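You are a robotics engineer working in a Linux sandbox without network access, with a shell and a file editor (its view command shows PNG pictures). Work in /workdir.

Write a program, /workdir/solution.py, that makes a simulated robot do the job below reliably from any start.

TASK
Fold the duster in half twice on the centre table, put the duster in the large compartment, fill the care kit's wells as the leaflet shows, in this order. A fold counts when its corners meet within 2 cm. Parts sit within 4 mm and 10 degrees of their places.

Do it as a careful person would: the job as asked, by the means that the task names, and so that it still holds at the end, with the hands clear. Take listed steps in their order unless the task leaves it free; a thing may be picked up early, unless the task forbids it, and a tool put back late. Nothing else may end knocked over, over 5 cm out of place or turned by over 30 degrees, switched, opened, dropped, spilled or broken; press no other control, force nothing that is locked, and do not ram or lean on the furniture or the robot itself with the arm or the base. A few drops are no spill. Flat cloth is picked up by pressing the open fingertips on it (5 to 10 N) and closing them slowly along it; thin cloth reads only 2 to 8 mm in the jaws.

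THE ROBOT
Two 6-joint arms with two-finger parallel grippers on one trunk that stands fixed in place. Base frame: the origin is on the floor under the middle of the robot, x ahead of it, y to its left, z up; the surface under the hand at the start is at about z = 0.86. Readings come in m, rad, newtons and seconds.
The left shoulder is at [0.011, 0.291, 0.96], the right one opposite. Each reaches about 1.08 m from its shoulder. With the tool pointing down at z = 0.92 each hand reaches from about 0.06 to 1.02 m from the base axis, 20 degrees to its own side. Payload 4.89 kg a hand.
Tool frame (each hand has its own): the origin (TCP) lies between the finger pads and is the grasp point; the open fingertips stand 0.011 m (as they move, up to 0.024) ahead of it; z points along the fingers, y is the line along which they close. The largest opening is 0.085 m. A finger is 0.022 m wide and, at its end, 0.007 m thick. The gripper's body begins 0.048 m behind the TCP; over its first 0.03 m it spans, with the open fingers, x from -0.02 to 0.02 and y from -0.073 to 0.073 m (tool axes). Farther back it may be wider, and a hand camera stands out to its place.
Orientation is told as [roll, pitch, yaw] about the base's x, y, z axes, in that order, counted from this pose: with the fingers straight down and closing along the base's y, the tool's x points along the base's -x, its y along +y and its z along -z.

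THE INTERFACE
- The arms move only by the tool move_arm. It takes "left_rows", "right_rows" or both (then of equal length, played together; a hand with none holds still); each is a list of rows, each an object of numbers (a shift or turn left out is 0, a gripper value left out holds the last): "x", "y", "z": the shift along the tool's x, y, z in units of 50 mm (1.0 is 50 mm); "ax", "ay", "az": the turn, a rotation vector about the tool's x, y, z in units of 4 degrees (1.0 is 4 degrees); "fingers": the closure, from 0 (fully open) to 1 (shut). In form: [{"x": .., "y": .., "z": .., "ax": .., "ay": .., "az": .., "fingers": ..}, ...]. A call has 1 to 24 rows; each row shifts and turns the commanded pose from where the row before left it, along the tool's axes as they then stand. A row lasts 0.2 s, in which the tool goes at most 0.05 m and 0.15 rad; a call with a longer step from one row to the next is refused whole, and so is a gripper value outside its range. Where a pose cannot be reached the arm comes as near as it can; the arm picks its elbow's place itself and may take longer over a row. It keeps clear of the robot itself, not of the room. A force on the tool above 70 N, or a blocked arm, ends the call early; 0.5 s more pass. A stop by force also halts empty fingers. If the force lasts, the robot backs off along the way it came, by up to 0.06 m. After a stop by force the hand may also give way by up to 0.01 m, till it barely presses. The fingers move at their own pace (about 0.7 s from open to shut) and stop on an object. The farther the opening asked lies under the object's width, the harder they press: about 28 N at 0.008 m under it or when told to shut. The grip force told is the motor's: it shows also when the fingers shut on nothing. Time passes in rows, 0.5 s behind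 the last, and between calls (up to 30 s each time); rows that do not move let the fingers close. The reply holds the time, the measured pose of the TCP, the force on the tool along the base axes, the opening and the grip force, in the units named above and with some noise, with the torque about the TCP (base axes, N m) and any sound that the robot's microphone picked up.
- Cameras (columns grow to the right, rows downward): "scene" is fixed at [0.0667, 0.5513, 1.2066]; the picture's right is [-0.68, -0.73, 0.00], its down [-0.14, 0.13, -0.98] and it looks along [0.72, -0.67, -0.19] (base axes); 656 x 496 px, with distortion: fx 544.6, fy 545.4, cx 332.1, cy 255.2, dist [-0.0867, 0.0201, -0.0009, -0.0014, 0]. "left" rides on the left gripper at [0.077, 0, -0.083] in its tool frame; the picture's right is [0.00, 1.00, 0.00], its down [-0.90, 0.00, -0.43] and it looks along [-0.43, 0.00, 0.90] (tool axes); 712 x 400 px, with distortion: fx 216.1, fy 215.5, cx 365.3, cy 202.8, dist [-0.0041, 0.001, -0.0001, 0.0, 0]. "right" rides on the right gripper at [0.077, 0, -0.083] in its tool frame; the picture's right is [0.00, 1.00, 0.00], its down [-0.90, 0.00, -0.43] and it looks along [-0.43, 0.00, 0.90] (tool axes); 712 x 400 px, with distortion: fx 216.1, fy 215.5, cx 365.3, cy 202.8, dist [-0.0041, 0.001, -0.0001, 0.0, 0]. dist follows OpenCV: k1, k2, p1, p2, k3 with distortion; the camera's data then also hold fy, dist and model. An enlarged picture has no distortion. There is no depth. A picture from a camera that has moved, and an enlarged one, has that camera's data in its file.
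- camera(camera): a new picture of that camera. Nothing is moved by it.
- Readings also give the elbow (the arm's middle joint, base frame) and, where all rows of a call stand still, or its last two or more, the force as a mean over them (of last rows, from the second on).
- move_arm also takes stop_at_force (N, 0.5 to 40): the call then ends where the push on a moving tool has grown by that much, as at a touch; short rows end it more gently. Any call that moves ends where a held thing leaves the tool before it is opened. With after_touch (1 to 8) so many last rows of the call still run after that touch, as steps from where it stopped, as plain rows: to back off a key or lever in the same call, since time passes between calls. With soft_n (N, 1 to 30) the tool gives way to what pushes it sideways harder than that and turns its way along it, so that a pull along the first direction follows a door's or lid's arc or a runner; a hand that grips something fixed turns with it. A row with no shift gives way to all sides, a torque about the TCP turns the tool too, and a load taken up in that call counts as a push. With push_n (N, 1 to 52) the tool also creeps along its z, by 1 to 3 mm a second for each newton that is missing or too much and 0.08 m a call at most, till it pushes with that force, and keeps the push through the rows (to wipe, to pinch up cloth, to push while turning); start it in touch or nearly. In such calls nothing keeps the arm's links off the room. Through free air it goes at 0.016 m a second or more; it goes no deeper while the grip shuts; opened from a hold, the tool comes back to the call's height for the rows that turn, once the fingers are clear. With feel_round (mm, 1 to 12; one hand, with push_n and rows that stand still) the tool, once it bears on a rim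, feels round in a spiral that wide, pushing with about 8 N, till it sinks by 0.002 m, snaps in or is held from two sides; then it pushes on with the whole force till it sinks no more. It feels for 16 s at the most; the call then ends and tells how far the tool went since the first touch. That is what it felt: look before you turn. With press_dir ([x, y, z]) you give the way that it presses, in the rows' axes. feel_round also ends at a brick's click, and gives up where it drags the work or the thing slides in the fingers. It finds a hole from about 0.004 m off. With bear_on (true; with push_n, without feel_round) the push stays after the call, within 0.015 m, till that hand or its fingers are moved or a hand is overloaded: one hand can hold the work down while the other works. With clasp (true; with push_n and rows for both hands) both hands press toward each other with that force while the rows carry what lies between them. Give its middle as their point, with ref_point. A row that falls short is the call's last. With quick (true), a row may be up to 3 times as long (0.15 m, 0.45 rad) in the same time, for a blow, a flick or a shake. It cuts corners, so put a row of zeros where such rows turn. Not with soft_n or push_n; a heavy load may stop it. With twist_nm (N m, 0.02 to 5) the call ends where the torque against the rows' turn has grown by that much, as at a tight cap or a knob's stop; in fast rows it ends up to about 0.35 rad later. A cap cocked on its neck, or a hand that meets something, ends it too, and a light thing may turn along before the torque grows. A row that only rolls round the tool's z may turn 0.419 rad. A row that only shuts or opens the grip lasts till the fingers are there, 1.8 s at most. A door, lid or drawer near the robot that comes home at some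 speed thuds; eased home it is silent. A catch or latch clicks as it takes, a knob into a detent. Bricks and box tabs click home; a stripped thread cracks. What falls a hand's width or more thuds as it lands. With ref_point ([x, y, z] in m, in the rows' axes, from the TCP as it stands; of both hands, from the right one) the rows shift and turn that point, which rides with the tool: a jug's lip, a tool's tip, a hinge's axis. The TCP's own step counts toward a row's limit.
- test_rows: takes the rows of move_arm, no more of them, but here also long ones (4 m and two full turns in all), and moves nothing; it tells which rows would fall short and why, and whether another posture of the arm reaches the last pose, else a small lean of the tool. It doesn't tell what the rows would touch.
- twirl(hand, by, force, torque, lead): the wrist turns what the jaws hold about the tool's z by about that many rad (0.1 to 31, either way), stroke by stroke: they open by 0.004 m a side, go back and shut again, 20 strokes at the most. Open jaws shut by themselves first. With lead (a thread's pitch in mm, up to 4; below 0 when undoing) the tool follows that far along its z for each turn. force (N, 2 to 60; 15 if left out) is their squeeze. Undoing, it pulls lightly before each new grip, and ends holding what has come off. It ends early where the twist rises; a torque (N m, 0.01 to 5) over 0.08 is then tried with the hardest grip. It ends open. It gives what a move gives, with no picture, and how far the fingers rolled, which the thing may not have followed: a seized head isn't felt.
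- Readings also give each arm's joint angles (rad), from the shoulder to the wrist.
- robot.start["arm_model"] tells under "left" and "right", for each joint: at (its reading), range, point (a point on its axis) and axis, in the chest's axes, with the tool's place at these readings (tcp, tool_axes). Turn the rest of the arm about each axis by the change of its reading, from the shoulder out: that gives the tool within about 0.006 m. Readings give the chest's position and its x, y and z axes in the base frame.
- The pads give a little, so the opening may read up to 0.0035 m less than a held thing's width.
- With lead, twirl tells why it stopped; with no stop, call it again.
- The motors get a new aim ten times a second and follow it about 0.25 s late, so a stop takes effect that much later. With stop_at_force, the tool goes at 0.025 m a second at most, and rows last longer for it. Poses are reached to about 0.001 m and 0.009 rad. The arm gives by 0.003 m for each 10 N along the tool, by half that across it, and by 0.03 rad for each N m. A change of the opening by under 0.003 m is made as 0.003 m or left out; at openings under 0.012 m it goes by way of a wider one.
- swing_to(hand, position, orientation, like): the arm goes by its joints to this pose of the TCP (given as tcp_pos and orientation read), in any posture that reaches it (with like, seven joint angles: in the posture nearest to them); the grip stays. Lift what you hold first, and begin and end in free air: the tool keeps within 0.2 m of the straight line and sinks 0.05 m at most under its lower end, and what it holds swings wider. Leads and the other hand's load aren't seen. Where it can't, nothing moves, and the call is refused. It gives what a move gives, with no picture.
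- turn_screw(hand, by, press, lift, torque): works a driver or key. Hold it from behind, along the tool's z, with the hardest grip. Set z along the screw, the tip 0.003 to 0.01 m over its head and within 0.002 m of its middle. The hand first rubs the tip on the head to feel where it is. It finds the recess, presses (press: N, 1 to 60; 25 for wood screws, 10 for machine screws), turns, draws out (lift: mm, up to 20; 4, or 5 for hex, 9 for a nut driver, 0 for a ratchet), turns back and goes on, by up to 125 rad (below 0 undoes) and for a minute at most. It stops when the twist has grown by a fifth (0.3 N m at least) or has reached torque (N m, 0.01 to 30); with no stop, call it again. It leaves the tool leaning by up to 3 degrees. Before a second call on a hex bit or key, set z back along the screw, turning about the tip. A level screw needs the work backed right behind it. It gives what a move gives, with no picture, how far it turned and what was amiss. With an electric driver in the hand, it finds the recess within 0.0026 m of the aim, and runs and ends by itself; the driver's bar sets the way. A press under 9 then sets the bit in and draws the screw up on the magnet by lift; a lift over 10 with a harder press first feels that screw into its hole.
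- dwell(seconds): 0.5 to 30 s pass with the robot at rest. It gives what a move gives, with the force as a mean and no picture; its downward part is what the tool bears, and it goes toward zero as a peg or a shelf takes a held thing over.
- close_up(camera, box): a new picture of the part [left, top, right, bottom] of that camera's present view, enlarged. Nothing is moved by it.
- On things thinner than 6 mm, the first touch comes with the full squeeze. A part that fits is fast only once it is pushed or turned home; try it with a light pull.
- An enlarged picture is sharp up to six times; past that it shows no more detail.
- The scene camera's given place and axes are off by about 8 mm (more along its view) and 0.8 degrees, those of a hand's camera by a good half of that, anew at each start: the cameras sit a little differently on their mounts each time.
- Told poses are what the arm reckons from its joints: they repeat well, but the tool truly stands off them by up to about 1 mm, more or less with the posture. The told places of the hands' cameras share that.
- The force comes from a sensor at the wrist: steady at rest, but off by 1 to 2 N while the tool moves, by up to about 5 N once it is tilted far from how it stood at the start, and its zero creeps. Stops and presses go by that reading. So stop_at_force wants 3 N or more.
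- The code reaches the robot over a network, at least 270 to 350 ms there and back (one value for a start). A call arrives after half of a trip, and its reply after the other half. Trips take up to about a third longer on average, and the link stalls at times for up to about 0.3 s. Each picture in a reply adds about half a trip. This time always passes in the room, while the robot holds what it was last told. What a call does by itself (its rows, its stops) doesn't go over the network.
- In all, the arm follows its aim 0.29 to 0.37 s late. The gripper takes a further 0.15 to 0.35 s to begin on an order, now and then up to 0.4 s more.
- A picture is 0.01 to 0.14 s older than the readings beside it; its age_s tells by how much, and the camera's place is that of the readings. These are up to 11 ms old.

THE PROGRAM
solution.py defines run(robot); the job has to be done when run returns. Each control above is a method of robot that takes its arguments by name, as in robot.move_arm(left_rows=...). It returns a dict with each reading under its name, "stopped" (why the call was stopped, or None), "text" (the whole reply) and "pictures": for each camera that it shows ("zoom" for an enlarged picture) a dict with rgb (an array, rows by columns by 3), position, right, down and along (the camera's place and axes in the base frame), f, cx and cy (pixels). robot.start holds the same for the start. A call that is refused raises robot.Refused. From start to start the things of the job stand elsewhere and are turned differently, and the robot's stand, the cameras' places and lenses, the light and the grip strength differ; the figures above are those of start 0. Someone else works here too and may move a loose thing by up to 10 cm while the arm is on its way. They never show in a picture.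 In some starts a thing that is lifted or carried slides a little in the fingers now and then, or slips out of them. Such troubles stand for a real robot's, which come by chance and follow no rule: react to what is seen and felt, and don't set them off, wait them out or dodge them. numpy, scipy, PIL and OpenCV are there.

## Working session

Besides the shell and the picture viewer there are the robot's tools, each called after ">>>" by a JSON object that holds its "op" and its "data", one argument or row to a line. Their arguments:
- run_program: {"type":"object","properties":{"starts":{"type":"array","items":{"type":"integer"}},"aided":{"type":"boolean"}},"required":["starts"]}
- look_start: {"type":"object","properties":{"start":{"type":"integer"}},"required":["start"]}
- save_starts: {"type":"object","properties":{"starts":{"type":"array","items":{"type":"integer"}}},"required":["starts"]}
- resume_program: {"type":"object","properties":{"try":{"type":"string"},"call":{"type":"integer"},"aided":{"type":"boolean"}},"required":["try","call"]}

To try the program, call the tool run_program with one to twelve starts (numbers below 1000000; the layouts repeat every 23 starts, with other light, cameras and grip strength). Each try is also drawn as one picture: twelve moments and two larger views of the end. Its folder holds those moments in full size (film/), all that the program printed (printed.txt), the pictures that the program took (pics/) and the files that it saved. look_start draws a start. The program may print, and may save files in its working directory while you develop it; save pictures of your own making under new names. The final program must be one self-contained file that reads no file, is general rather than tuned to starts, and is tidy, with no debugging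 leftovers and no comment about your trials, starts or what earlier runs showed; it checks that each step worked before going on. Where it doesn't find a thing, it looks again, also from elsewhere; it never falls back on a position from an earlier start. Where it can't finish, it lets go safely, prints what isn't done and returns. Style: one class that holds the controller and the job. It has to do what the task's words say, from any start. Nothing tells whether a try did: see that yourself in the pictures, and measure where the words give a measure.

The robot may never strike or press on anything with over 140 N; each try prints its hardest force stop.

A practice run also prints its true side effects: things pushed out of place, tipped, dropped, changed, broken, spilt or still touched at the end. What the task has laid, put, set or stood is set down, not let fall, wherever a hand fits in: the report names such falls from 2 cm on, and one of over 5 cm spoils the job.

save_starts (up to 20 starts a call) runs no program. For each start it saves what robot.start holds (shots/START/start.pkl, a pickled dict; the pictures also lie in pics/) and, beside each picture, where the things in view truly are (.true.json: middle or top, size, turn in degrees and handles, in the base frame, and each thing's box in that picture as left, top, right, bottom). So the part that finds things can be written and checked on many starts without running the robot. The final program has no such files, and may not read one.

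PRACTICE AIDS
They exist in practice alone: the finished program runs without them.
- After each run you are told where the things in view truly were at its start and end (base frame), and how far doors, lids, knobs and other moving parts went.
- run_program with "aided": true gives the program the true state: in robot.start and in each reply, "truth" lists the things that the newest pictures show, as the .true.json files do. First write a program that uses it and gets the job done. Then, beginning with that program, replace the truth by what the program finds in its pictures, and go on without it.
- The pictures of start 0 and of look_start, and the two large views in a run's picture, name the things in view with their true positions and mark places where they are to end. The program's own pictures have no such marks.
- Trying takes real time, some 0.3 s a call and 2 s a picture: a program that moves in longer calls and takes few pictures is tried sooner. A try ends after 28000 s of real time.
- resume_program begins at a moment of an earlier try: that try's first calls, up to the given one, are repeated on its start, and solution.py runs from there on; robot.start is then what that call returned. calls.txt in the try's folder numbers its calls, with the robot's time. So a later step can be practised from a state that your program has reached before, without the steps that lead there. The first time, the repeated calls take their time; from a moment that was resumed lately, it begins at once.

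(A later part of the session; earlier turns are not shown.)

```bash
cd /workdir && sed -n 228,280p src/50_duster.py; cat src/00_head.py src/15_cloth.py src/60_job.py src/dbg.py e17.py
```

```text
            before = rolls
        return total

    def best_course(self, points, courses, grip):
        """Shares two places to grip out to the hands, and picks the cameras' facing and one of the courses; None if none will do.

        A course has a cost, and a way that gives its stations (the fingertips and their lean) for the span between them.
        """
        best, span = None, np.linalg.norm(points[1] - points[0])
        grips = [(points, 0.0), (points[::-1], 0.0)] if grip == "pinch" else [(points, CLAMP_LEAN)]
        for (shared, lean), (extra, way) in itertools.product(grips, courses):
            stations = way(span)
            extra += 0.1 * (1 - unit(shared[1] - shared[0]) @ unit(np.diff(stations[-1][0], axis=0)[0]))
            for facing in ((1, -1), (-1, -1), (1, 1), (-1, 1))[::1 if span > 0.17 else -1]:
                limit = best["cost"] if best else np.inf
                cost = extra + self.course_cost([(shared, lean), *stations], facing, grip, limit - extra)
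                if cost < limit:
                    best = {"cost": cost, "poses": self.both(shared, lean, facing, grip)[0], "way": way, "facing": facing}
        return best

    def over_the_edge(self, length):
        """The way that lays down what hangs so far from the fingertips: down beyond the table's edge and in over it.

        The edge sweeps the hem backward, so that it cannot tuck under.
        """
        def way(span):
            aside = np.clip((self.zone[3] - self.zone[2] - span) / 2, 0.045, MARGIN + INSET)
            return [(np.array([self.on_table(ahead, y, up) for y in (aside, aside + span)]), 0.0)
                    for ahead, up in ((-0.045, length + 0.05), (-0.045, 0.025 + 0.25 * length), (0.05, 0.04),
                                      (length + 0.01, 0.028), (length + 0.03, 0.013))]
        return way

    def stowing_courses(self):
        """Ways to bring the hanging duster over the compartment and lay it down there, best with the hands backing."""
        near, far, right, left = COMPARTMENT_AREA
        for angle, side, aside in itertools.product(np.radians([90, 0, 180]), (-1, 1), (0.0, 0.012)):
            line = heading(angle)
            away = side * np.cross(line, UP)
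            middle = vec((near + far) / 2 - aside * abs(line[0]), (right + left) / 2 + aside * abs(line[1]), CASE_FLOOR)

            def way(span, middle=middle, away=away, line=line, side=side):
                path = [(middle + vec(-0.04, 0.22, STOW_PATH[0][1]), 0.0)] + [(middle + s * away + h * UP, lean) for s, h, lean in STOW_PATH]
                return [(placed(self.case, point + np.outer([-0.5, 0.5], span * line)), -side * lean) for point, lean in path]
            yield 10 * aside + 0.3 * (side > 0), way

    # ---- handling the duster ----

    def tips(self):
        return np.array([point + tip_ahead(0) * axes[:, 2] for point, axes in map(self.pose, HANDS)])

    def span(self):
        return np.linalg.norm(np.diff(self.tips(), axis=0))

"""Fold the duster twice, stow it in the care kit and fill the kit's wells."""
import itertools

import cv2
import numpy as np
from scipy import ndimage
from scipy.optimize import least_squares
from scipy.spatial.transform import Rotation

HANDS = ("right", "left")
UP = np.array([0.0, 0.0, 1.0])
TOOL_DOWN = np.diag([-1.0, 1.0, -1.0])
CORNERS = np.array(list(itertools.product((-1.0, 1.0), repeat=3)))

# Arms and grippers (m).
SIDE = {"right": 1.0, "left": -1.0}
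SHOULDER = {"right": np.array([0.06, -0.42, 0.96]), "left": np.array([0.06, 0.42, 0.96])}
UPPER_ARM, FOREARM, WRIST_ASIDE, WRIST_LINK, WRIST_TO_TCP = 0.425, 0.392, 0.134, 0.1, 0.242
STRETCH = 0.803
FULL_OPENING = 0.085
CAMERA_MOUNT = np.array([0.077, 0.0, -0.083])
CAMERA_AXES = np.array([[0.0, -0.903, -0.43], [1.0, 0.0, 0.0], [0.0, -0.43, 0.903]])
CLEAR_SIGHT = np.array([-0.15, 0.0, 0.989])

# Heights (m), and rectangles (near, far, right, left) measured from the middle of the case.
TABLE, BOARD, CASE_FLOOR, PLATE, RIM = 0.86, 0.87, 0.875, 0.89, 0.896
BOARD_SIZE = np.array([0.296, 0.444])
CASE_AREA = (-0.105, 0.105, -0.165, 0.165)
PLATE_AREA = (-0.1, 0.1, -0.16, -0.048)
COMPARTMENT_AREA = (-0.1, 0.1, -0.042, 0.16)
UNSEEN = np.array([1.0, 0.0, TABLE]), np.eye(3), np.array([0.5, 1.0, 0.11])

# The leaflet's parts in its order: the well's place in the case, the cylinders (radius, from, to, colour)
# that make up the part, and whether a lid's seam marks its top.
PARTS = {
    "fret oil": {"well": (0.072, -0.132), "seam": False,
                 "shape": [(0.013, 0.0, 0.054, "yellow"), (0.0088, 0.064, 0.082, "black")]},
    "polish": {"well": (0.072, -0.076), "seam": False,
               "shape": [(0.017, 0.0, 0.07, "blue"), (0.0088, 0.08, 0.1, "black")]},
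    "slide": {"well": (0.024, -0.132), "seam": False, "shape": [(0.012, 0.0, 0.058, "brass")]},
    "brush": {"well": (0.024, -0.076), "seam": False,
              "shape": [(0.0105, 0.0, 0.046, "green"), (0.0113, 0.046, 0.0715, "bristle")]},
    "lube stick": {"well": (-0.024, -0.132), "seam": True, "shape": [(0.009, 0.0, 0.046, "black")]},
    "pin tube": {"well": (-0.024, -0.076), "seam": True, "shape": [(0.011, 0.0, 0.05, "purple")]},
    "wax pot": {"well": (-0.072, -0.132), "seam": True, "shape": [(0.015, 0.0, 0.036, "white")]},
    "pick tin": {"well": (-0.072, -0.076), "seam": True, "shape": [(0.018, 0.0, 0.034, "red")]},
}
WELL_PLAY = 0.0008
CARRY_STEP = 0.016
SEAM = 0.8
SURE, LIKELY = 0.45, 0.22
TAKING_ROOM, LEAVING_ROOM, SAG = 0.014, 0.007, 0.005

# The duster's side, and where it is pinched: how far beside a corner, how far within the hem and from what opening.
DUSTER = 0.293
BESIDE, WITHIN, PINCH_OPENING = 0.016, 0.013, 0.038

# To be clamped, a side juts over the table's edge and keeps a margin from the board; the fingers take it inset from its ends.
OVERHANG, MARGIN, INSET = 0.02, 0.045, 0.014
CLAMP_OPENING, CLAMP_LEAN = 0.056, 0.93
SLIDE_LAG = 0.003
LINING = 0.008

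# The fingertips' way (ahead, up, lean) to lay the folded duster in the compartment, from the middle of its floor.
STOW_PATH = (-0.06, 0.185, 0.0), (-0.085, 0.145, 0.0), (-0.005, 0.07, 0.3), (0.035, 0.028, 0.6), (0.047, 0.012, 0.6)
P = {"deep": 0.0, "land": 0.0085, "apex": 0.95, "arc": 1.0, "lean": 0.8, "misfit": 0.02}

# Ranges of hue (degrees), saturation and brightness, with the grey board as white, and the step in tone
# to be expected at a thing's edge; the most telling colours first.
COLOURS = {
    "blue": ((200, 245), (0.25, 2), (0.1, 9), 0.35),
    "purple": ((255, 305), (0.2, 2), (0.1, 9), 0.35),
    "red": ((-15, 13), (0.35, 2), (0.2, 9), 0.35),
    "green": ((75, 165), (0.15, 2), (0.1, 9), 0.35),
    "yellow": ((40, 66), (0.42, 2), (0.4, 9), 0.3),
    "brass": ((29, 54), (0.52, 2), (-1, 9), 0.35),
    "bristle": ((10, 44), (0.12, 0.55), (-1, 0.78), 0.5),
    "black": ((-99, 999), (-1, 0.42), (-1, 0.7), 0.7),
    "white": ((-99, 999), (-1, 0.22), (0.8, 9), 0.2),
}



def cloth_mask(colours, clipped, shown):
    """The largest patch that is redder than the wood, cut out along its sharpest border; None if there is none.

    The larger the share of the picture whose red is clipped, the more the lack of blue counts instead.
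    """
    yellow = 0.12 + 0.4 * min(8 * clipped, 1)
    redness = colours @ np.float32([1, yellow - 1.35, 0.35 - yellow])
    smooth = cv2.blur(redness, (9, 9))[shown]
    wood, peak = np.percentile(smooth, (50, 99))
    wood = np.median(smooth[smooth <= (wood + peak) / 2])
    contrast = np.median(smooth[smooth >= 0.6 * wood + 0.4 * peak]) - wood
    level = (redness - wood) / max(contrast, 1e-3)
    labels, count = ndimage.label(ndimage.binary_opening((level > 0.55) & shown, iterations=5))
    if count == 0 or contrast < 0.1:
        return None
    core = labels == 1 + np.argmax(np.bincount(labels.ravel())[1:])
    table = ndimage.binary_erosion(level < 0.25, iterations=2) | ~shown | (ndimage.distance_transform_edt(~core) > 45)
    image = np.dstack([np.clip(60 + 130 * level, 0, 255).astype(np.uint8)] * 3)
    flooded = cv2.watershed(image, np.where(core, 2, table).astype(np.int32))
    return ndimage.binary_opening(ndimage.binary_fill_holes(flooded == 2), iterations=2)


def border_of(mask):
    """Points round a mask (row, column, 0), anticlockwise and one cell apart."""
    contour = max(cv2.findContours(mask.astype(np.uint8), cv2.RETR_EXTERNAL, cv2.CHAIN_APPROX_NONE)[0], key=len)
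    points = ndimage.gaussian_filter1d(contour[:, 0, ::-1].astype(float), 1.5, axis=0, mode="wrap")
    points = np.vstack([points, points[0]])
    along = np.concatenate([[0], np.cumsum(np.linalg.norm(np.diff(points, axis=0), axis=1))])
    steps = np.arange(0, along[-1], 1.0)
    points = np.stack([np.interp(steps, along, points[:, 0]), np.interp(steps, along, points[:, 1]), 0 * steps], 1)
    return points + np.cross(unit(np.roll(points, -2, 0) - np.roll(points, 2, 0)), UP)


def stretch_of(border, first, last):
    """The border's points from one index to another, either way round."""
    way = 1 if last > first else -1
    return border[np.arange(first, last + way, way) % len(border)]


def line_through(points):
    """The middle and the direction of a row of points, and how far they stray from that line."""
    middle = points.mean(0)
    _, spread, axes = np.linalg.svd(points - middle, full_matrices=False)
    return middle, axes[0] * np.sign(axes[0] @ (points[-1] - points[0])), spread[1] / np.sqrt(len(points))


def corners_of(border):
    """The border's sharp outward turns: where their sides meet, the ways along them and how square they are (0 to 1)."""
    before, after = unit(border - np.roll(border, 12, 0)), unit(np.roll(border, -12, 0) - border)
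    turning = np.arctan2(np.cross(before, after)[:, 2], np.sum(before * after, 1))
    corners = []
    for index in np.flatnonzero((turning > 0.6) & (turning == ndimage.maximum_filter1d(turning, 25, mode="wrap"))):
        (a, back, wavy), (b, on, wavier) = (line_through(stretch_of(border, index + 6 * way, index + 36 * way)) for way in (-1, 1))
        angle = np.arccos(np.clip(back @ on, -1, 1))
        point = a + back * np.cross(b - a, on)[2] / np.cross(back, on)[2] if 0.5 < angle < 2.3 else border[index]
        gap = np.linalg.norm(point - border[index])
        square = np.exp(-((angle - np.pi / 2) / 0.35) ** 2 - (wavy ** 2 + wavier ** 2) / 0.0012 ** 2 - (gap / 0.009) ** 2)
        corners.append({"index": index, "point": point if gap < 0.008 else border[index], "sides": {-1: back, 1: on},
                        "inward": np.cross(UP, unit(before[index] + after[index])), "square": square})
    return corners


def straight_run(border, index, way):
    """Over how many points the border runs straight on from an index."""
    points = stretch_of(border, index + 4 * way, index + 310 * way) - border[(index + 4 * way) % len(border)]
    for count in range(20, len(points), 2):
        if np.abs(np.cross(points[:count], unit(points[count]))[:, 2]).max() > 0.003 + 0.00003 * count:
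            break
    return 4 + np.argmax(points[:count] @ unit(points[count // 2]) - np.abs(np.cross(points[:count], unit(points[3 * count // 4]))[:, 2]))


def rectangle_round(border):
    """The corners of the smallest rectangle round a border, anticlockwise."""
    corners = cv2.boxPoints(cv2.minAreaRect(np.float32(1000 * border[:, :2]))) / 1000
    corners = np.column_stack([corners, np.full(4, border[0, 2])])
    return corners[np.argsort(np.arctan2(*(corners - corners.mean(0)).T[1::-1]))]


def measured_side(border, ends):
    """Moves the rough ends of a side to where its line meets those of the sides next to it; also tells its worst flaw."""
    ends = np.array(ends)
    for _ in range(4):
        along = unit(ends[1] - ends[0])
        inward, flaws = np.cross(along, UP), []
        for end, way in zip(ends, (along, -along)):
            s, t = (border - end) @ way, (border - end) @ inward
            hem, side = t[(s > 0.018) & (s < 0.05) & (np.abs(t) < 0.04)], s[(t > 0.018) & (t < 0.055) & (np.abs(s) < 0.04)]
            if min(len(hem), len(side)) < 8:
                return ends, np.inf
            end += np.median(hem) * inward + np.median(side) * way
            flaws += [np.linalg.norm(border - end, axis=1).min(), 2 * hem.std(), 2 * side.std()]
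    return ends, max(flaws)

    # ---- the job ----

    def look_round(self):
        """Finds the case, the work area and the parts, and how the cameras are mounted."""
        self.rest("left")
        self.find_case()
        self.rest("right")
        self.find_work_area()
        self.adjust_left_camera()
        self.measure_edge()
        self.rest("left")
        self.survey()

    def work(self):
        self.look_round()
        self.clear_work_area()
        if not self.fold_and_stow():
            raise Trouble("the duster could not be folded and stowed")
        self.lining = LINING
        self.survey()
        self.fill_wells()
        self.rest(*HANDS)


import pickle, time, sys
_log = open('log.txt', 'w');_job=[];_dump=open('views.pkl','wb');LIMIT=[900]
def log(*a):
    _log.write('%4.0f '%(_job[0].state['time_s'] if _job else 0)+' '.join(str(np.round(x, 3 if np.abs(x).max()<1.5 else 1).tolist()) if isinstance(x, (np.ndarray, np.floating, float)) else str(x).replace('\n',' ')[:150] for x in a) + '\n'); _log.flush()
def thing(s, name):
    for t in s.state.get('truth', []):
        if t['name'] == name: s.__dict__.setdefault('_seen', {})[name] = t
    return s.__dict__.get('_seen', {}).get(name)
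TN=dict(zip(PARTS,['fret oil bottle','polish bottle','guitar slide','dusting brush','lube stick','bridge pin tube','wax pot','pick tin']))
def _err(s,name,part):
    t=[t for t in s.state.get('truth', []) if t['name']==TN[name]]
    if not t:return 'err ?'
    return 'err %s tilt %s/%.0f'%(np.round((part['foot']+part['axis']*s.length(name)/2-t[0]['centre'])*1000,1).tolist(),t[0]['tilt'],np.degrees(np.arccos(np.clip(part['axis'][2],-1,1))))
CareKitJob.err=_err
_init=CareKitJob.__init__
def _i(s,r):_init(s,r);_job.append(s)
CareKitJob.__init__=_i
_call=CareKitJob.call
def _c(s,control,**k):
    if s.state['time_s']-s.robot.start['time_s']>LIMIT[0]:raise RuntimeError('time limit')
    r=_call(s,control,**k)
    if 'out of reach' in r['text'] or (r['stopped'] and 'stop_at_force' not in k):
        log('STOP',r['stopped'],[l[:140] for l in r['text'].split('\n') if 'reach' in l][:1],[(round(float(a['stretch'][0]),3),round(float(a['roll'][0]),2)) for a in (s.skeleton(h,*(x[None] for x in s.pose(h))) for h in HANDS)])
    return r
CareKitJob.call=_c
_view=CareKitJob.view_of;_n=[0]
def _v(s,hand,picture):
    v=_view(s,hand,picture);f=sys._getframe(2);by=[]
    while f and len(by)<3:by.append(f.f_code.co_name);f=f.f_back
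    d={k:v[k] for k in('hand','told','focal','centre','dist','tool','opening')};d['png']=cv2.imencode('.png',np.ascontiguousarray(v['rgb']),[cv2.IMWRITE_PNG_COMPRESSION,1])[1]
    pickle.dump(dict(view=d,by=by,t=s.state['time_s'],truth=s.state.get('truth'),job={k:x for k,x in s.__dict__.items() if k not in('robot','state','_seen') and not callable(x)},state={k:x for k,x in s.state.items() if k not in('pictures','truth','text')}),_dump);_dump.flush()
    return v
CareKitJob.view_of=_v

def _note(s,tag):
    d=thing(s,'duster');o=0
    f=lambda P:' '.join('(%d,%d,%d)'%tuple(np.round(s.off_corner(vec(*p))*1000)) for p in P)
    log(tag,d['lies_open'],f(d['own_corners']),'| tips',f(s.tips()),'w',vec(s.width('right'),s.width('left'))*1000+1e-3,'%d/%d'%tuple(s.state[h+'_grip_force'] for h in HANDS))
CareKitJob.note=_note
def _cerr(s,pts):
    C=np.array(thing(s,'duster')['own_corners'])[:,:2];D=np.linalg.norm(pts[:,None,:2]-C,axis=-1)
    return ' '.join('c%d:%d'%(d.argmin(),d.min()*1000) for d in D)+' span %d'%(np.linalg.norm(pts[1]-pts[0])*1000)
CareKitJob.cloth_err=_cerr

def _crerr(s,pts):
    C=np.array(thing(s,'duster')['own_corners'])[:,:2];n=np.cross(UP,unit(pts[1]-pts[0]))[:2]
    return 'side '+str(np.round((C-pts[0,:2])@n*1000).astype(int).tolist())+' span %d'%(np.linalg.norm(pts[1]-pts[0])*1000)
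CareKitJob.crease_err=_crerr
def _serr(s,ends):
    C=np.array(thing(s,'duster')['own_corners']);o=[]
    for e in ends:o.append(np.round((C[np.linalg.norm((C-e)[:,:2],axis=1)<.03]-at_height(e,TABLE))*1000).astype(int).tolist())
    return 'true-seen '+str(o).replace(' ','')
CareKitJob.side_err=_serr
def guarded(f):
    def run(robot):
        import traceback
        try:f(robot)
        except Exception:_log.write(traceback.format_exc()[-700:]);_log.flush()
    return run
@guarded
def run(robot):
    s=CareKitJob(robot);LIMIT[0]=1700
    _c=s.call;s._seen={}
    def call(control,**k):
        r=_c(control,**k)
        for t in r.get('truth') or []:s._seen[t['name']]=t
        return r
    s.call=call
    s.work();log('FINISHED',len(s.seated));s.note('END')
```

```bash
cd /workdir && cat src/10_util.py src/20_motion.py
```

```text
class Trouble(Exception):
    """A step did not work out."""


def vec(*numbers):
    return np.array(numbers, float)


def unit(v):
    return v / np.maximum(np.linalg.norm(v, axis=-1, keepdims=True), 1e-12)


def heading(angle):
    return vec(np.cos(angle), np.sin(angle), 0.0)


def at_height(point, z):
    return vec(point[0], point[1], z)


def turn(rotation_vector):
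    return Rotation.from_rotvec(rotation_vector).as_matrix()


def tool_axes(pointing, closing):
    """The tool's axes, as columns, for a pointing and a closing direction."""
    z = unit(pointing)
    y = unit(closing - np.sum(closing * z, -1, keepdims=True) * z)
    return np.stack([np.cross(y, z), y, z], -1)


def tip_ahead(opening):
    """How far the fingertips stand ahead of the TCP."""
    return np.interp(opening, [0.0, 0.021, 0.042, 0.064, 0.085], [0.024, 0.0235, 0.0215, 0.0175, 0.011])


def project(view, points):
    """Pixels at which a view shows points of the base frame."""
    local = (points - view["position"]) @ view["axes"]
    depth = np.maximum(local[..., 2], 1e-3)
    x, y = local[..., 0] / depth, local[..., 1] / depth
    k1, k2, p1, p2, k3 = view["dist"]
    r2 = np.minimum(x * x + y * y, 5.0)
    gain = 1 + r2 * (k1 + r2 * (k2 + r2 * k3))
    u = x * gain + 2 * p1 * x * y + p2 * (r2 + 2 * x * x)
    v = y * gain + 2 * p2 * x * y + p1 * (r2 + 2 * y * y)
    return np.stack([u, v], -1) * view["focal"] + view["centre"]


def sample(image, pixels):
    """Bilinear values of an image at a two-dimensional array of pixels."""
    pixels = np.clip(pixels, -10, 4000).astype(np.float32)
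    return cv2.remap(image, pixels, None, cv2.INTER_LINEAR, borderMode=cv2.BORDER_CONSTANT)


def box_distance(points, box):
    """Signed distance of points from a box (centre, axes, half sizes)."""
    centre, axes, half = box
    beyond = np.abs((points - centre) @ axes) - half
    return np.linalg.norm(np.maximum(beyond, 0), axis=-1) + np.minimum(beyond.max(-1), 0)


def placed(frame, points):
    """Base-frame places of points given in a level frame (x, y, turn)."""
    return at_height(frame, 0) + points @ turn(frame[2] * UP).T


def in_frame(frame, points):
    return (points - at_height(frame, 0)) @ turn(frame[2] * UP)


def box_on(frame, area, bottom, top):
    near, far, right, left = area
    return (placed(frame, vec(near + far, right + left, bottom + top) / 2), turn(frame[2] * UP),
            vec(far - near, left - right, top - bottom) / 2)


def freedom(axis, rise=1e-5, lean=1e-4):
    """The shifts and turns, as rows of their likely size, by which a resting part may be off its supposed pose."""
    if axis[2] > 0.99:
        return np.diag([0.02, 0.02, rise]), lean * np.eye(3)[:2]
    tipping = unit(np.cross(axis, UP))
    return np.diag([0.02, 0.02, rise]), np.array([lean * tipping, 0.15 * np.cross(axis, tipping)])


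def inside(points, area, margin=0.0):
    near, far, right, left = area
    return ((points[..., 0] > near - margin) & (points[..., 0] < far + margin)
            & (points[..., 1] > right - margin) & (points[..., 1] < left + margin))


def widened(area, by, aside=None):
    aside = by if aside is None else aside
    return area[0] - by, area[1] + by, area[2] - aside, area[3] + aside


def grid(area, step, z):
    near, far, right, left = area
    x, y = np.meshgrid(np.arange(near, far, step), np.arange(right, left, step), indexing="ij")
    return np.stack([x, y, np.full_like(x, z)], -1)


def pixels_per_metre(view, point):
    return view["focal"][0] / np.maximum((point - view["position"]) @ view["axes"][:, 2], 0.03)


def likeness(view, colour):
    """How well each pixel fits a colour, from 0 to 1."""
    if colour not in view["likeness"]:
        fit = 1.0
        for channel, (low, high), softness in zip(cv2.split(view["hsv"]), COLOURS[colour][:3], (8, 0.12, 0.25)):
            fit = fit * np.clip(0.5 + np.minimum(channel - low, high - channel) / softness, 0, 1)
        view["likeness"][colour] = fit.astype(np.float32)
    return view["likeness"][colour]


def outline(view, foot, axis, cylinder, count=8, head=None):
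    """For arrays of cylinders: points on the outline, their pixels, outward normals and shares of its length.

    What a head (a second cylinder, further up the axis) covers or joins has no share.
    """
    radius, low, high = cylinder[:3]
    eye = view["position"] - foot
    along = np.sum(eye * axis, -1, keepdims=True)
    near = unit(eye - along * axis + 1e-9)
    grazing = np.arccos(np.minimum(radius / np.maximum(np.sum(eye * near, -1, keepdims=True), 1e-9), 1))
    arc, line = np.linspace(-1, 1, 2 * count, endpoint=False), np.linspace(0, 1, count, endpoint=False)
    angle = np.concatenate([np.where(along > high, np.pi + arc * (np.pi - grazing), -arc * grazing), 0 * line - grazing,
                            np.where(along < low, np.pi - arc * (np.pi - grazing), arc * grazing), 0 * line + grazing], -1)
    height = np.concatenate([0 * arc + high, high + line * (low - high), 0 * arc + low, low + line * (high - low)])
    points = (foot[:, None] + height[:, None] * axis[:, None] + radius * np.cos(angle)[..., None] * near[:, None]
              + radius * np.sin(angle)[..., None] * np.cross(axis, near)[:, None])
    pixels = project(view, points)
    tangent = np.roll(pixels[:, ::2], -1, 1) - pixels[:, ::2]
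    points, pixels = points[:, 1::2], pixels[:, 1::2]
    normal = tangent[..., ::-1] * vec(1, -1)
    normal *= np.sign(np.sum(normal * (pixels - pixels.mean(1, keepdims=True)), (1, 2)))[:, None, None]
    length = np.linalg.norm(normal, axis=-1) * ((grazing > 0) | (angle[:, 1::2] != 0))
    share = length / np.maximum(length.sum(1, keepdims=True), 1e-9)
    if head is not None:
        height = height[1::2]
        share = share * ((height < high) | (along > high + np.sum(eye * near, -1, keepdims=True)))
        for level in np.linspace(head[1], head[2], 3):
            sight = points + ((level - height) / np.maximum(along - height, 1e-3))[..., None] * (view["position"] - points)
            share = share * (np.linalg.norm(sight - (foot + level * axis)[:, None], axis=-1) > head[0] + 0.0005)
    return points, pixels, unit(normal), share


def nearest_edges(image, pixels, normals, reach, tint=None, depth=0.0):
    """The strongest edge along each normal, near ones preferred: its pixel and its steepness.

    Without a tint the image has to brighten there; with one, edges with that tint a depth inside, and not outside, are preferred.
    """
    steps = np.arange(-np.ceil(reach) - 1, np.ceil(reach) + 1.1, 0.5)
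    line = pixels[:, None] + steps[:, None] * normals[:, None]
    slope = 2 * np.gradient(sample(image, line), axis=1)
    appeal = 1 / (1 + (steps / reach) ** 2)
    if tint is not None:
        slope = np.linalg.norm(slope, axis=-1)
        within, without = (sample(tint, line + side * depth * normals[:, None]) for side in (-1, 1))
        appeal = appeal * (0.3 + within) * (1.3 - without)
    peak = (slope[:, 1:-1] >= slope[:, :-2]) & (slope[:, 1:-1] > slope[:, 2:])
    best = 1 + np.argmax(peak * (np.sqrt(np.maximum(slope, 0)) * appeal)[:, 1:-1], 1)
    before, at, after = (slope[np.arange(len(best)), best + k] for k in (-1, 0, 1))
    offset = steps[best] + np.clip(0.25 * (before - after) / np.minimum(before - 2 * at + after, -1e-9), -0.5, 0.5)
    return pixels + offset[:, None] * normals, at * peak.any(1) * (np.abs(offset) <= reach)

class CareKitJob:
    """The controller and the job."""

    def __init__(self, robot):
        self.robot = robot
        self.state = dict(robot.start)
        self.aim = {hand: self.pose(hand) for hand in HANDS}
        self.mount = {hand: np.zeros(6) for hand in HANDS}
        self.fixtures = {"table": [(vec(1.0, 0.0, TABLE - 0.5), np.eye(3), vec(0.6, 2.0, 0.5))]}
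        self.white = {hand: None for hand in HANDS}
        self.case = None
        self.bench = None
        self.board = None
        self.zone = None
        self.lining = 0.0
        self.seated = set()
        self.grip = None
        self.parts = {}
        self.load = {hand: None for hand in HANDS}
        self.failed = []
        self.dice = np.random.default_rng(0)

    # ---- readings and plain motion ----

    def call(self, control, **arguments):
        reply = getattr(self.robot, control)(**arguments)
        self.state.update(reply)
        return reply

    def pose(self, hand):
        axes = Rotation.from_euler("xyz", self.state[hand + "_orientation"]).as_matrix() @ TOOL_DOWN
        return vec(*self.state[hand + "_tcp_pos"]), axes

    def width(self, hand):
        return self.state[hand + "_grip_width"]

    def play(self, paths, opening=None, **options):
        """Runs paths of equal length (hand: positions, axes); returns why they stopped, if they did."""
        rows = {}
        for hand, (points, axes) in paths.items():
            before = np.concatenate([[self.aim[hand][1]], axes[:-1]])
            steps = np.diff(points, axis=0, prepend=[self.aim[hand][0]])
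            shifts = np.einsum("nij,ni->nj", before, steps) / 0.05
            turns = Rotation.from_matrix(before.transpose(0, 2, 1) @ axes).as_rotvec(degrees=True) / 4
            rows[hand] = [dict(zip(("x", "y", "z", "ax", "ay", "az"), map(float, row)))
                          for row in np.hstack([shifts, turns])]
            if opening is not None:
                for row, value in zip(rows[hand], np.broadcast_to(opening, len(points))):
                    row["fingers"] = float(np.clip(1 - value / FULL_OPENING, 0, 1))
        stop = None
        for first in range(0, len(points), 24):
            reply = self.call("move_arm", **{hand + "_rows": rows[hand][first:first + 24] for hand in rows}, **options)
            stop = reply["stopped"] or ("out of reach" if "out of reach" in reply["text"] else None)
            if stop:
                break
        for hand, (points, axes) in paths.items():
            measured = self.pose(hand)
            strayed = np.linalg.norm(measured[0] - points[-1]) > 0.0025 or np.abs(measured[1] - axes[-1]).max() > 0.03
            self.aim[hand] = measured if stop or strayed else (points[-1], axes[-1])
        return stop

    def trace(self, ways, step=0.045, swing=0.13):
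        """Row poses from the present aims through waypoints (each hand: pose), clear of the wrist's end stops."""
        now = {hand: self.aim[hand] for hand in ways[0]}
        pieces = {hand: [] for hand in now}
        for way in ways:
            ends, count = {}, 1
            for hand, (point, axes) in way.items():
                both = np.array([now[hand][0], point]), np.array([now[hand][1], axes])
                roll = self.skeleton(hand, *both)["roll"]
                ends[hand] = both[0], both[1][:, :, 2], roll
                angle = max(Rotation.from_matrix(both[1][0].T @ axes).magnitude(), abs(roll[1] - roll[0]))
                count = max(count, int(np.ceil(max(np.linalg.norm(point - both[0][0]) / step, angle / swing) - 1e-6)))
            while True:
                share = np.linspace(0, 1, count + 1)[:, None]
                piece = {hand: self.rolled(hand, *(e[0] + share * (e[1] - e[0]) for e in ends[hand])) for hand in way}
                fastest = max(Rotation.from_matrix(axes[:-1].transpose(0, 2, 1) @ axes[1:]).magnitude().max()
                              for _, axes in piece.values())
                if fastest < 0.147 or count > 200:
                    break
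                count += 1
            for hand, (points, axes) in piece.items():
                arm = self.skeleton(hand, points, axes)
                points = points - np.maximum(arm["stretch"] - STRETCH - 0.004, 0)[:, None] * unit(arm["root"] - SHOULDER[hand])
                pieces[hand].append((points[1:], axes[1:]))
            now = way
        return {hand: tuple(np.concatenate(column) for column in zip(*pieces[hand])) for hand in pieces}

    def move(self, ways, step=0.045, opening=None, **options):
        return self.play(self.trace(ways, step), opening, **options)

    def shift(self, hands, by, **options):
        return self.move([{hand: (self.aim[hand][0] + by, self.aim[hand][1]) for hand in hands}], **options)

    def stay(self, hands, rows, opening=None, **options):
        return self.play({hand: tuple(np.repeat([a], rows, 0) for a in self.aim[hand]) for hand in hands},
                         opening, **options)

    # ---- arm model and clearances ----

    @staticmethod
    def skeleton(hand, points, axes):
        """The arm's joints, its stretch and the wrist's roll for arrays of tool poses."""
        pointing = axes[..., 2]
        wrist = points - WRIST_TO_TCP * pointing
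        out = wrist - SHOULDER[hand]
        aside = np.arcsin(WRIST_ASIDE / np.maximum(np.hypot(out[:, 0], out[:, 1]), 0.2))
        azimuth = np.arctan2(out[:, 1], out[:, 0]) - SIDE[hand] * aside
        ahead = np.stack([np.cos(azimuth), np.sin(azimuth), 0 * azimuth], -1)
        across = np.cross(UP, ahead)
        link = unit(np.cross(pointing, across))
        knuckle = wrist - WRIST_LINK * link
        root = knuckle - SIDE[hand] * WRIST_ASIDE * across
        span = root - SHOULDER[hand]
        stretch = np.linalg.norm(span, axis=-1)
        along = (stretch ** 2 + UPPER_ARM ** 2 - FOREARM ** 2) / (2 * stretch)
        rise = np.sqrt(np.maximum(UPPER_ARM ** 2 - along ** 2, 0))
        elbow = SHOULDER[hand] + along[:, None] * unit(span) + rise[:, None] * np.cross(unit(span), across)
        side = np.cross(pointing, link)
        roll = np.arctan2(-np.sum(axes[..., 0] * side, -1), -np.sum(axes[..., 0] * link, -1))
        return {"wrist": wrist, "link": link, "side": side, "knuckle": knuckle, "root": root, "elbow": elbow,
                "aside": knuckle - root, "stretch": stretch, "roll": roll, "skew": np.abs(np.sum(pointing * across, -1))}

    def rolled(self, hand, points, pointing, roll):
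        """Tool poses from positions, pointing directions and the wrist's roll."""
        pointing = unit(pointing)
        arm = self.skeleton(hand, points, np.stack([pointing] * 3, -1))
        x = -np.cos(roll) * arm["link"] - np.sin(roll) * arm["side"]
        return points, np.stack([x, np.cross(pointing, x), pointing], -1)

    def reachable(self, hand, points, axes, stretch=STRETCH):
        arm = self.skeleton(hand, points, axes)
        return ((arm["stretch"] < stretch) & (arm["stretch"] > 0.175) & (np.abs(arm["roll"]) < 2.95)
                & (arm["skew"] < 0.9) & (arm["link"][:, 2] > -0.9))

    @staticmethod
    def finger_balls(opening):
        """Balls (x, y, z, radius in the tool frame) that outline the two fingers' ends."""
        half, tip = opening / 2, tip_ahead(opening)
        outline = [(0.0, 0.0), (0.007, 0.0), (0.0125, 0.007), (0.0125, 0.022), (0.0125, 0.036), (0.0, 0.012), (0.0, 0.025)]
        return np.array([(x, s * (half + y), tip - back, 0.0)
                         for s in (-1, 1) for y, back in outline for x in (-0.011, 0.0, 0.011)])

    @staticmethod
    def hand_balls(opening):
        """Balls that outline the linkage, the gripper's body and the camera."""
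        half, tip = opening / 2, tip_ahead(opening)
        bend = 0.05 + 0.08 * opening
        links = [(x, s * y, z, 0.011) for s in (-1, 1) for x in (-0.008, 0.008) for y, z in (
            (half + 0.004, tip - 0.046), (half + 0.022, tip - 0.051), ((half + 0.022 + bend) / 2, tip - 0.07),
            (bend + 0.002, tip - 0.09))]
        body = [(0, -0.012, -0.066, 0.02), (0, 0.012, -0.066, 0.02), (0, -0.024, -0.087, 0.02), (0, 0.024, -0.087, 0.02),
                (-0.04, 0, -0.096, 0.021), (0.081, -0.008, -0.099, 0.022), (0.081, 0.008, -0.099, 0.022),
                (0.055, 0, -0.113, 0.012)]
        return np.array(links + body + [(0, 0, z, 0.043) for z in np.arange(-0.118, -0.28, -0.035)])

    def balls(self, hand, points, axes, opening, fingers=True, loaded=True):
        """Centres (pose, ball, 3) and radii of the balls that cover hand, load and arm."""
        local = [self.hand_balls(opening)]
        if fingers:
            local.append(self.finger_balls(opening))
            if loaded and self.load[hand] is not None:
                local.append(self.load[hand])
        local = np.vstack(local)
        arm = self.skeleton(hand, points, axes)
        bones = [(arm["wrist"], arm["knuckle"], (-0.2, 0.35, 0.7, 1.0), 0.046),
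                 (arm["knuckle"], arm["root"], (0.33, 0.66, 1.0, 1.2), 0.046),
                 (arm["root"], arm["elbow"], np.arange(0.12, 0.9, 0.12), 0.046),
                 (arm["elbow"], arm["elbow"] + arm["aside"], (0.0, 0.5, 1.1), 0.07),
                 (arm["elbow"] + arm["aside"], SHOULDER[hand] + arm["aside"], (0.2, 0.4, 0.6), 0.065)]
        joints = np.stack([a + share * (b - a) for a, b, shares, _ in bones for share in shares], 1)
        centres = np.concatenate([points[:, None] + local[:, :3] @ axes.transpose(0, 2, 1), joints], 1)
        return centres, np.concatenate([local[:, 3], [radius for *_, shares, radius in bones for _ in shares]])

    def distance(self, points, skip=()):
        """Signed distance of points from the known fixtures and parts."""
        nearest = np.full(points.shape[:-1], np.inf)
        for name, (solid, *hollows) in self.fixtures.items():
            if name not in skip:
                gaps = [box_distance(points, solid)] + [-box_distance(points, hollow) for hollow in hollows]
                nearest = np.minimum(nearest, np.max(gaps, 0))
        for name, part in self.parts.items():
            if name not in skip:
                nearest = np.minimum(nearest, self.part_distance(name, part, points))
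        return nearest

    def part_distance(self, name, part, points):
        along = (points - part["foot"]) @ part["axis"]
        radial = np.sqrt(np.maximum(np.sum((points - part["foot"]) ** 2, -1) - along ** 2, 0))
        nearest = np.inf
        for radius, low, high, _ in PARTS[name]["shape"]:
            a, b = radial - radius, np.maximum(low - along, along - high)
            nearest = np.minimum(nearest, np.hypot(np.maximum(a, 0), np.maximum(b, 0)) + np.minimum(np.maximum(a, b), 0))
        return nearest

    def clearance(self, hand, points, axes, opening, skip=(), loaded=True):
        centres, radii = self.balls(hand, points, axes, opening, loaded=loaded)
        return (self.distance(centres, skip) - radii).min(-1)

    @staticmethod
    def gap_between(first, second):
        """The gap between two sets of balls (centres, radii), pose by pose."""
        (a, ra), (b, rb) = first, second
        squares = np.sum(a * a, -1)[:, :, None] + np.sum(b * b, -1)[:, None] - 2 * a @ b.transpose(0, 2, 1)
        return (np.sqrt(np.maximum(squares, 0)) - ra[:, None] - rb).min((1, 2))

    def arms_apart(self, right, left, opening=0.04):
        """The gap between the two arms for pairs of poses."""
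        return self.gap_between(*(self.balls(hand, *poses, opening, fingers=False) for hand, poses in zip(HANDS, (right, left))))

    def apart_from_other(self, hand, points, axes):
        poses = {other: tuple(a[None] for a in self.aim[other]) for other in HANDS}
        poses[hand] = points, axes
        return self.arms_apart(poses["right"], poses["left"], FULL_OPENING)

    # ---- planned motion ----

    @staticmethod
    def leanings(axes, most=1.0):
        """The given tool axes leant in all directions, least lean first, and the angles of lean."""
        vectors = np.array([np.zeros(3)] + [angle * heading(direction) for angle in np.arange(0.1, most + 0.01, 0.1)
                                            for direction in np.arange(12) * np.pi / 6])
        return turn(vectors) @ axes, np.linalg.norm(vectors, axis=1)

    def within_reach(self, hand, point, axes):
        """The pose at a point with the least lean from the given axes that the arm reaches."""
        leant, _ = self.leanings(axes)
        good = self.reachable(hand, np.broadcast_to(point, (len(leant), 3)), leant, STRETCH - 0.004)
        return point, leant[np.argmax(good)]

    def travel(self, goals, opening=None, skip=(), margin=0.012, step=0.045):
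        """Takes one or both hands to poses on the lowest way that is clear of everything."""
        size = {hand: max(self.width(hand), opening or 0.0) for hand in goals}
        best = None
        for height, back in [(0, 0)] + list(itertools.product((*np.arange(0.93, 1.05, 0.015), 1.08, 1.13, 1.19), (0.0, 0.1))):
            def over(hand, pose):
                home = unit(at_height(SHOULDER[hand] - pose[0], 0))
                return self.within_reach(hand, at_height(pose[0] + back * home, max(pose[0][2], height)), pose[1])
            ways = [{hand: over(hand, poses[hand]) for hand in goals} for poses in (self.aim, goals)] if height else []
            fine = self.trace(ways + [goals], 0.012, 0.06)
            score = np.inf
            for hand, path in fine.items():
                gaps = self.clearance(hand, *path, size[hand], skip)
                travelled = np.cumsum(np.linalg.norm(np.diff(path[0], axis=0, prepend=path[0][:1]), axis=1))
                wanted = np.minimum(gaps[0] + 0.1 * travelled, gaps[-1] + 0.1 * (travelled[-1] - travelled)) - 0.002
                score = min(score, (gaps - np.minimum(wanted, margin)).min())
                if not self.reachable(hand, *path, STRETCH + 0.006).all():
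                    score = min(score, -0.05)
            apart = (self.arms_apart(fine["right"], fine["left"]) if len(goals) == 2
                     else self.apart_from_other(hand, *fine[hand]))
            score = min(score, apart.min() - min(0.01, apart[0], apart[-1]))
            if best is None or score > best[0]:
                best = score, ways
            if score >= 0:
                break
        if best[0] < 0.004 - margin:
            raise Trouble("no clear way for the arm")
        stop = self.move(best[1] + [goals], step, opening)
        if stop:
            raise Trouble("the arm was stopped: " + stop)

    def rest_pose(self, hand):
        return vec(0.45, -SIDE[hand] * 0.36, 1.17), TOOL_DOWN

    def rest(self, *hands):
        away = {hand: self.rest_pose(hand) for hand in hands
                if np.linalg.norm(self.aim[hand][0] - self.rest_pose(hand)[0]) > 0.02}
        if away:
            self.travel(away)
```

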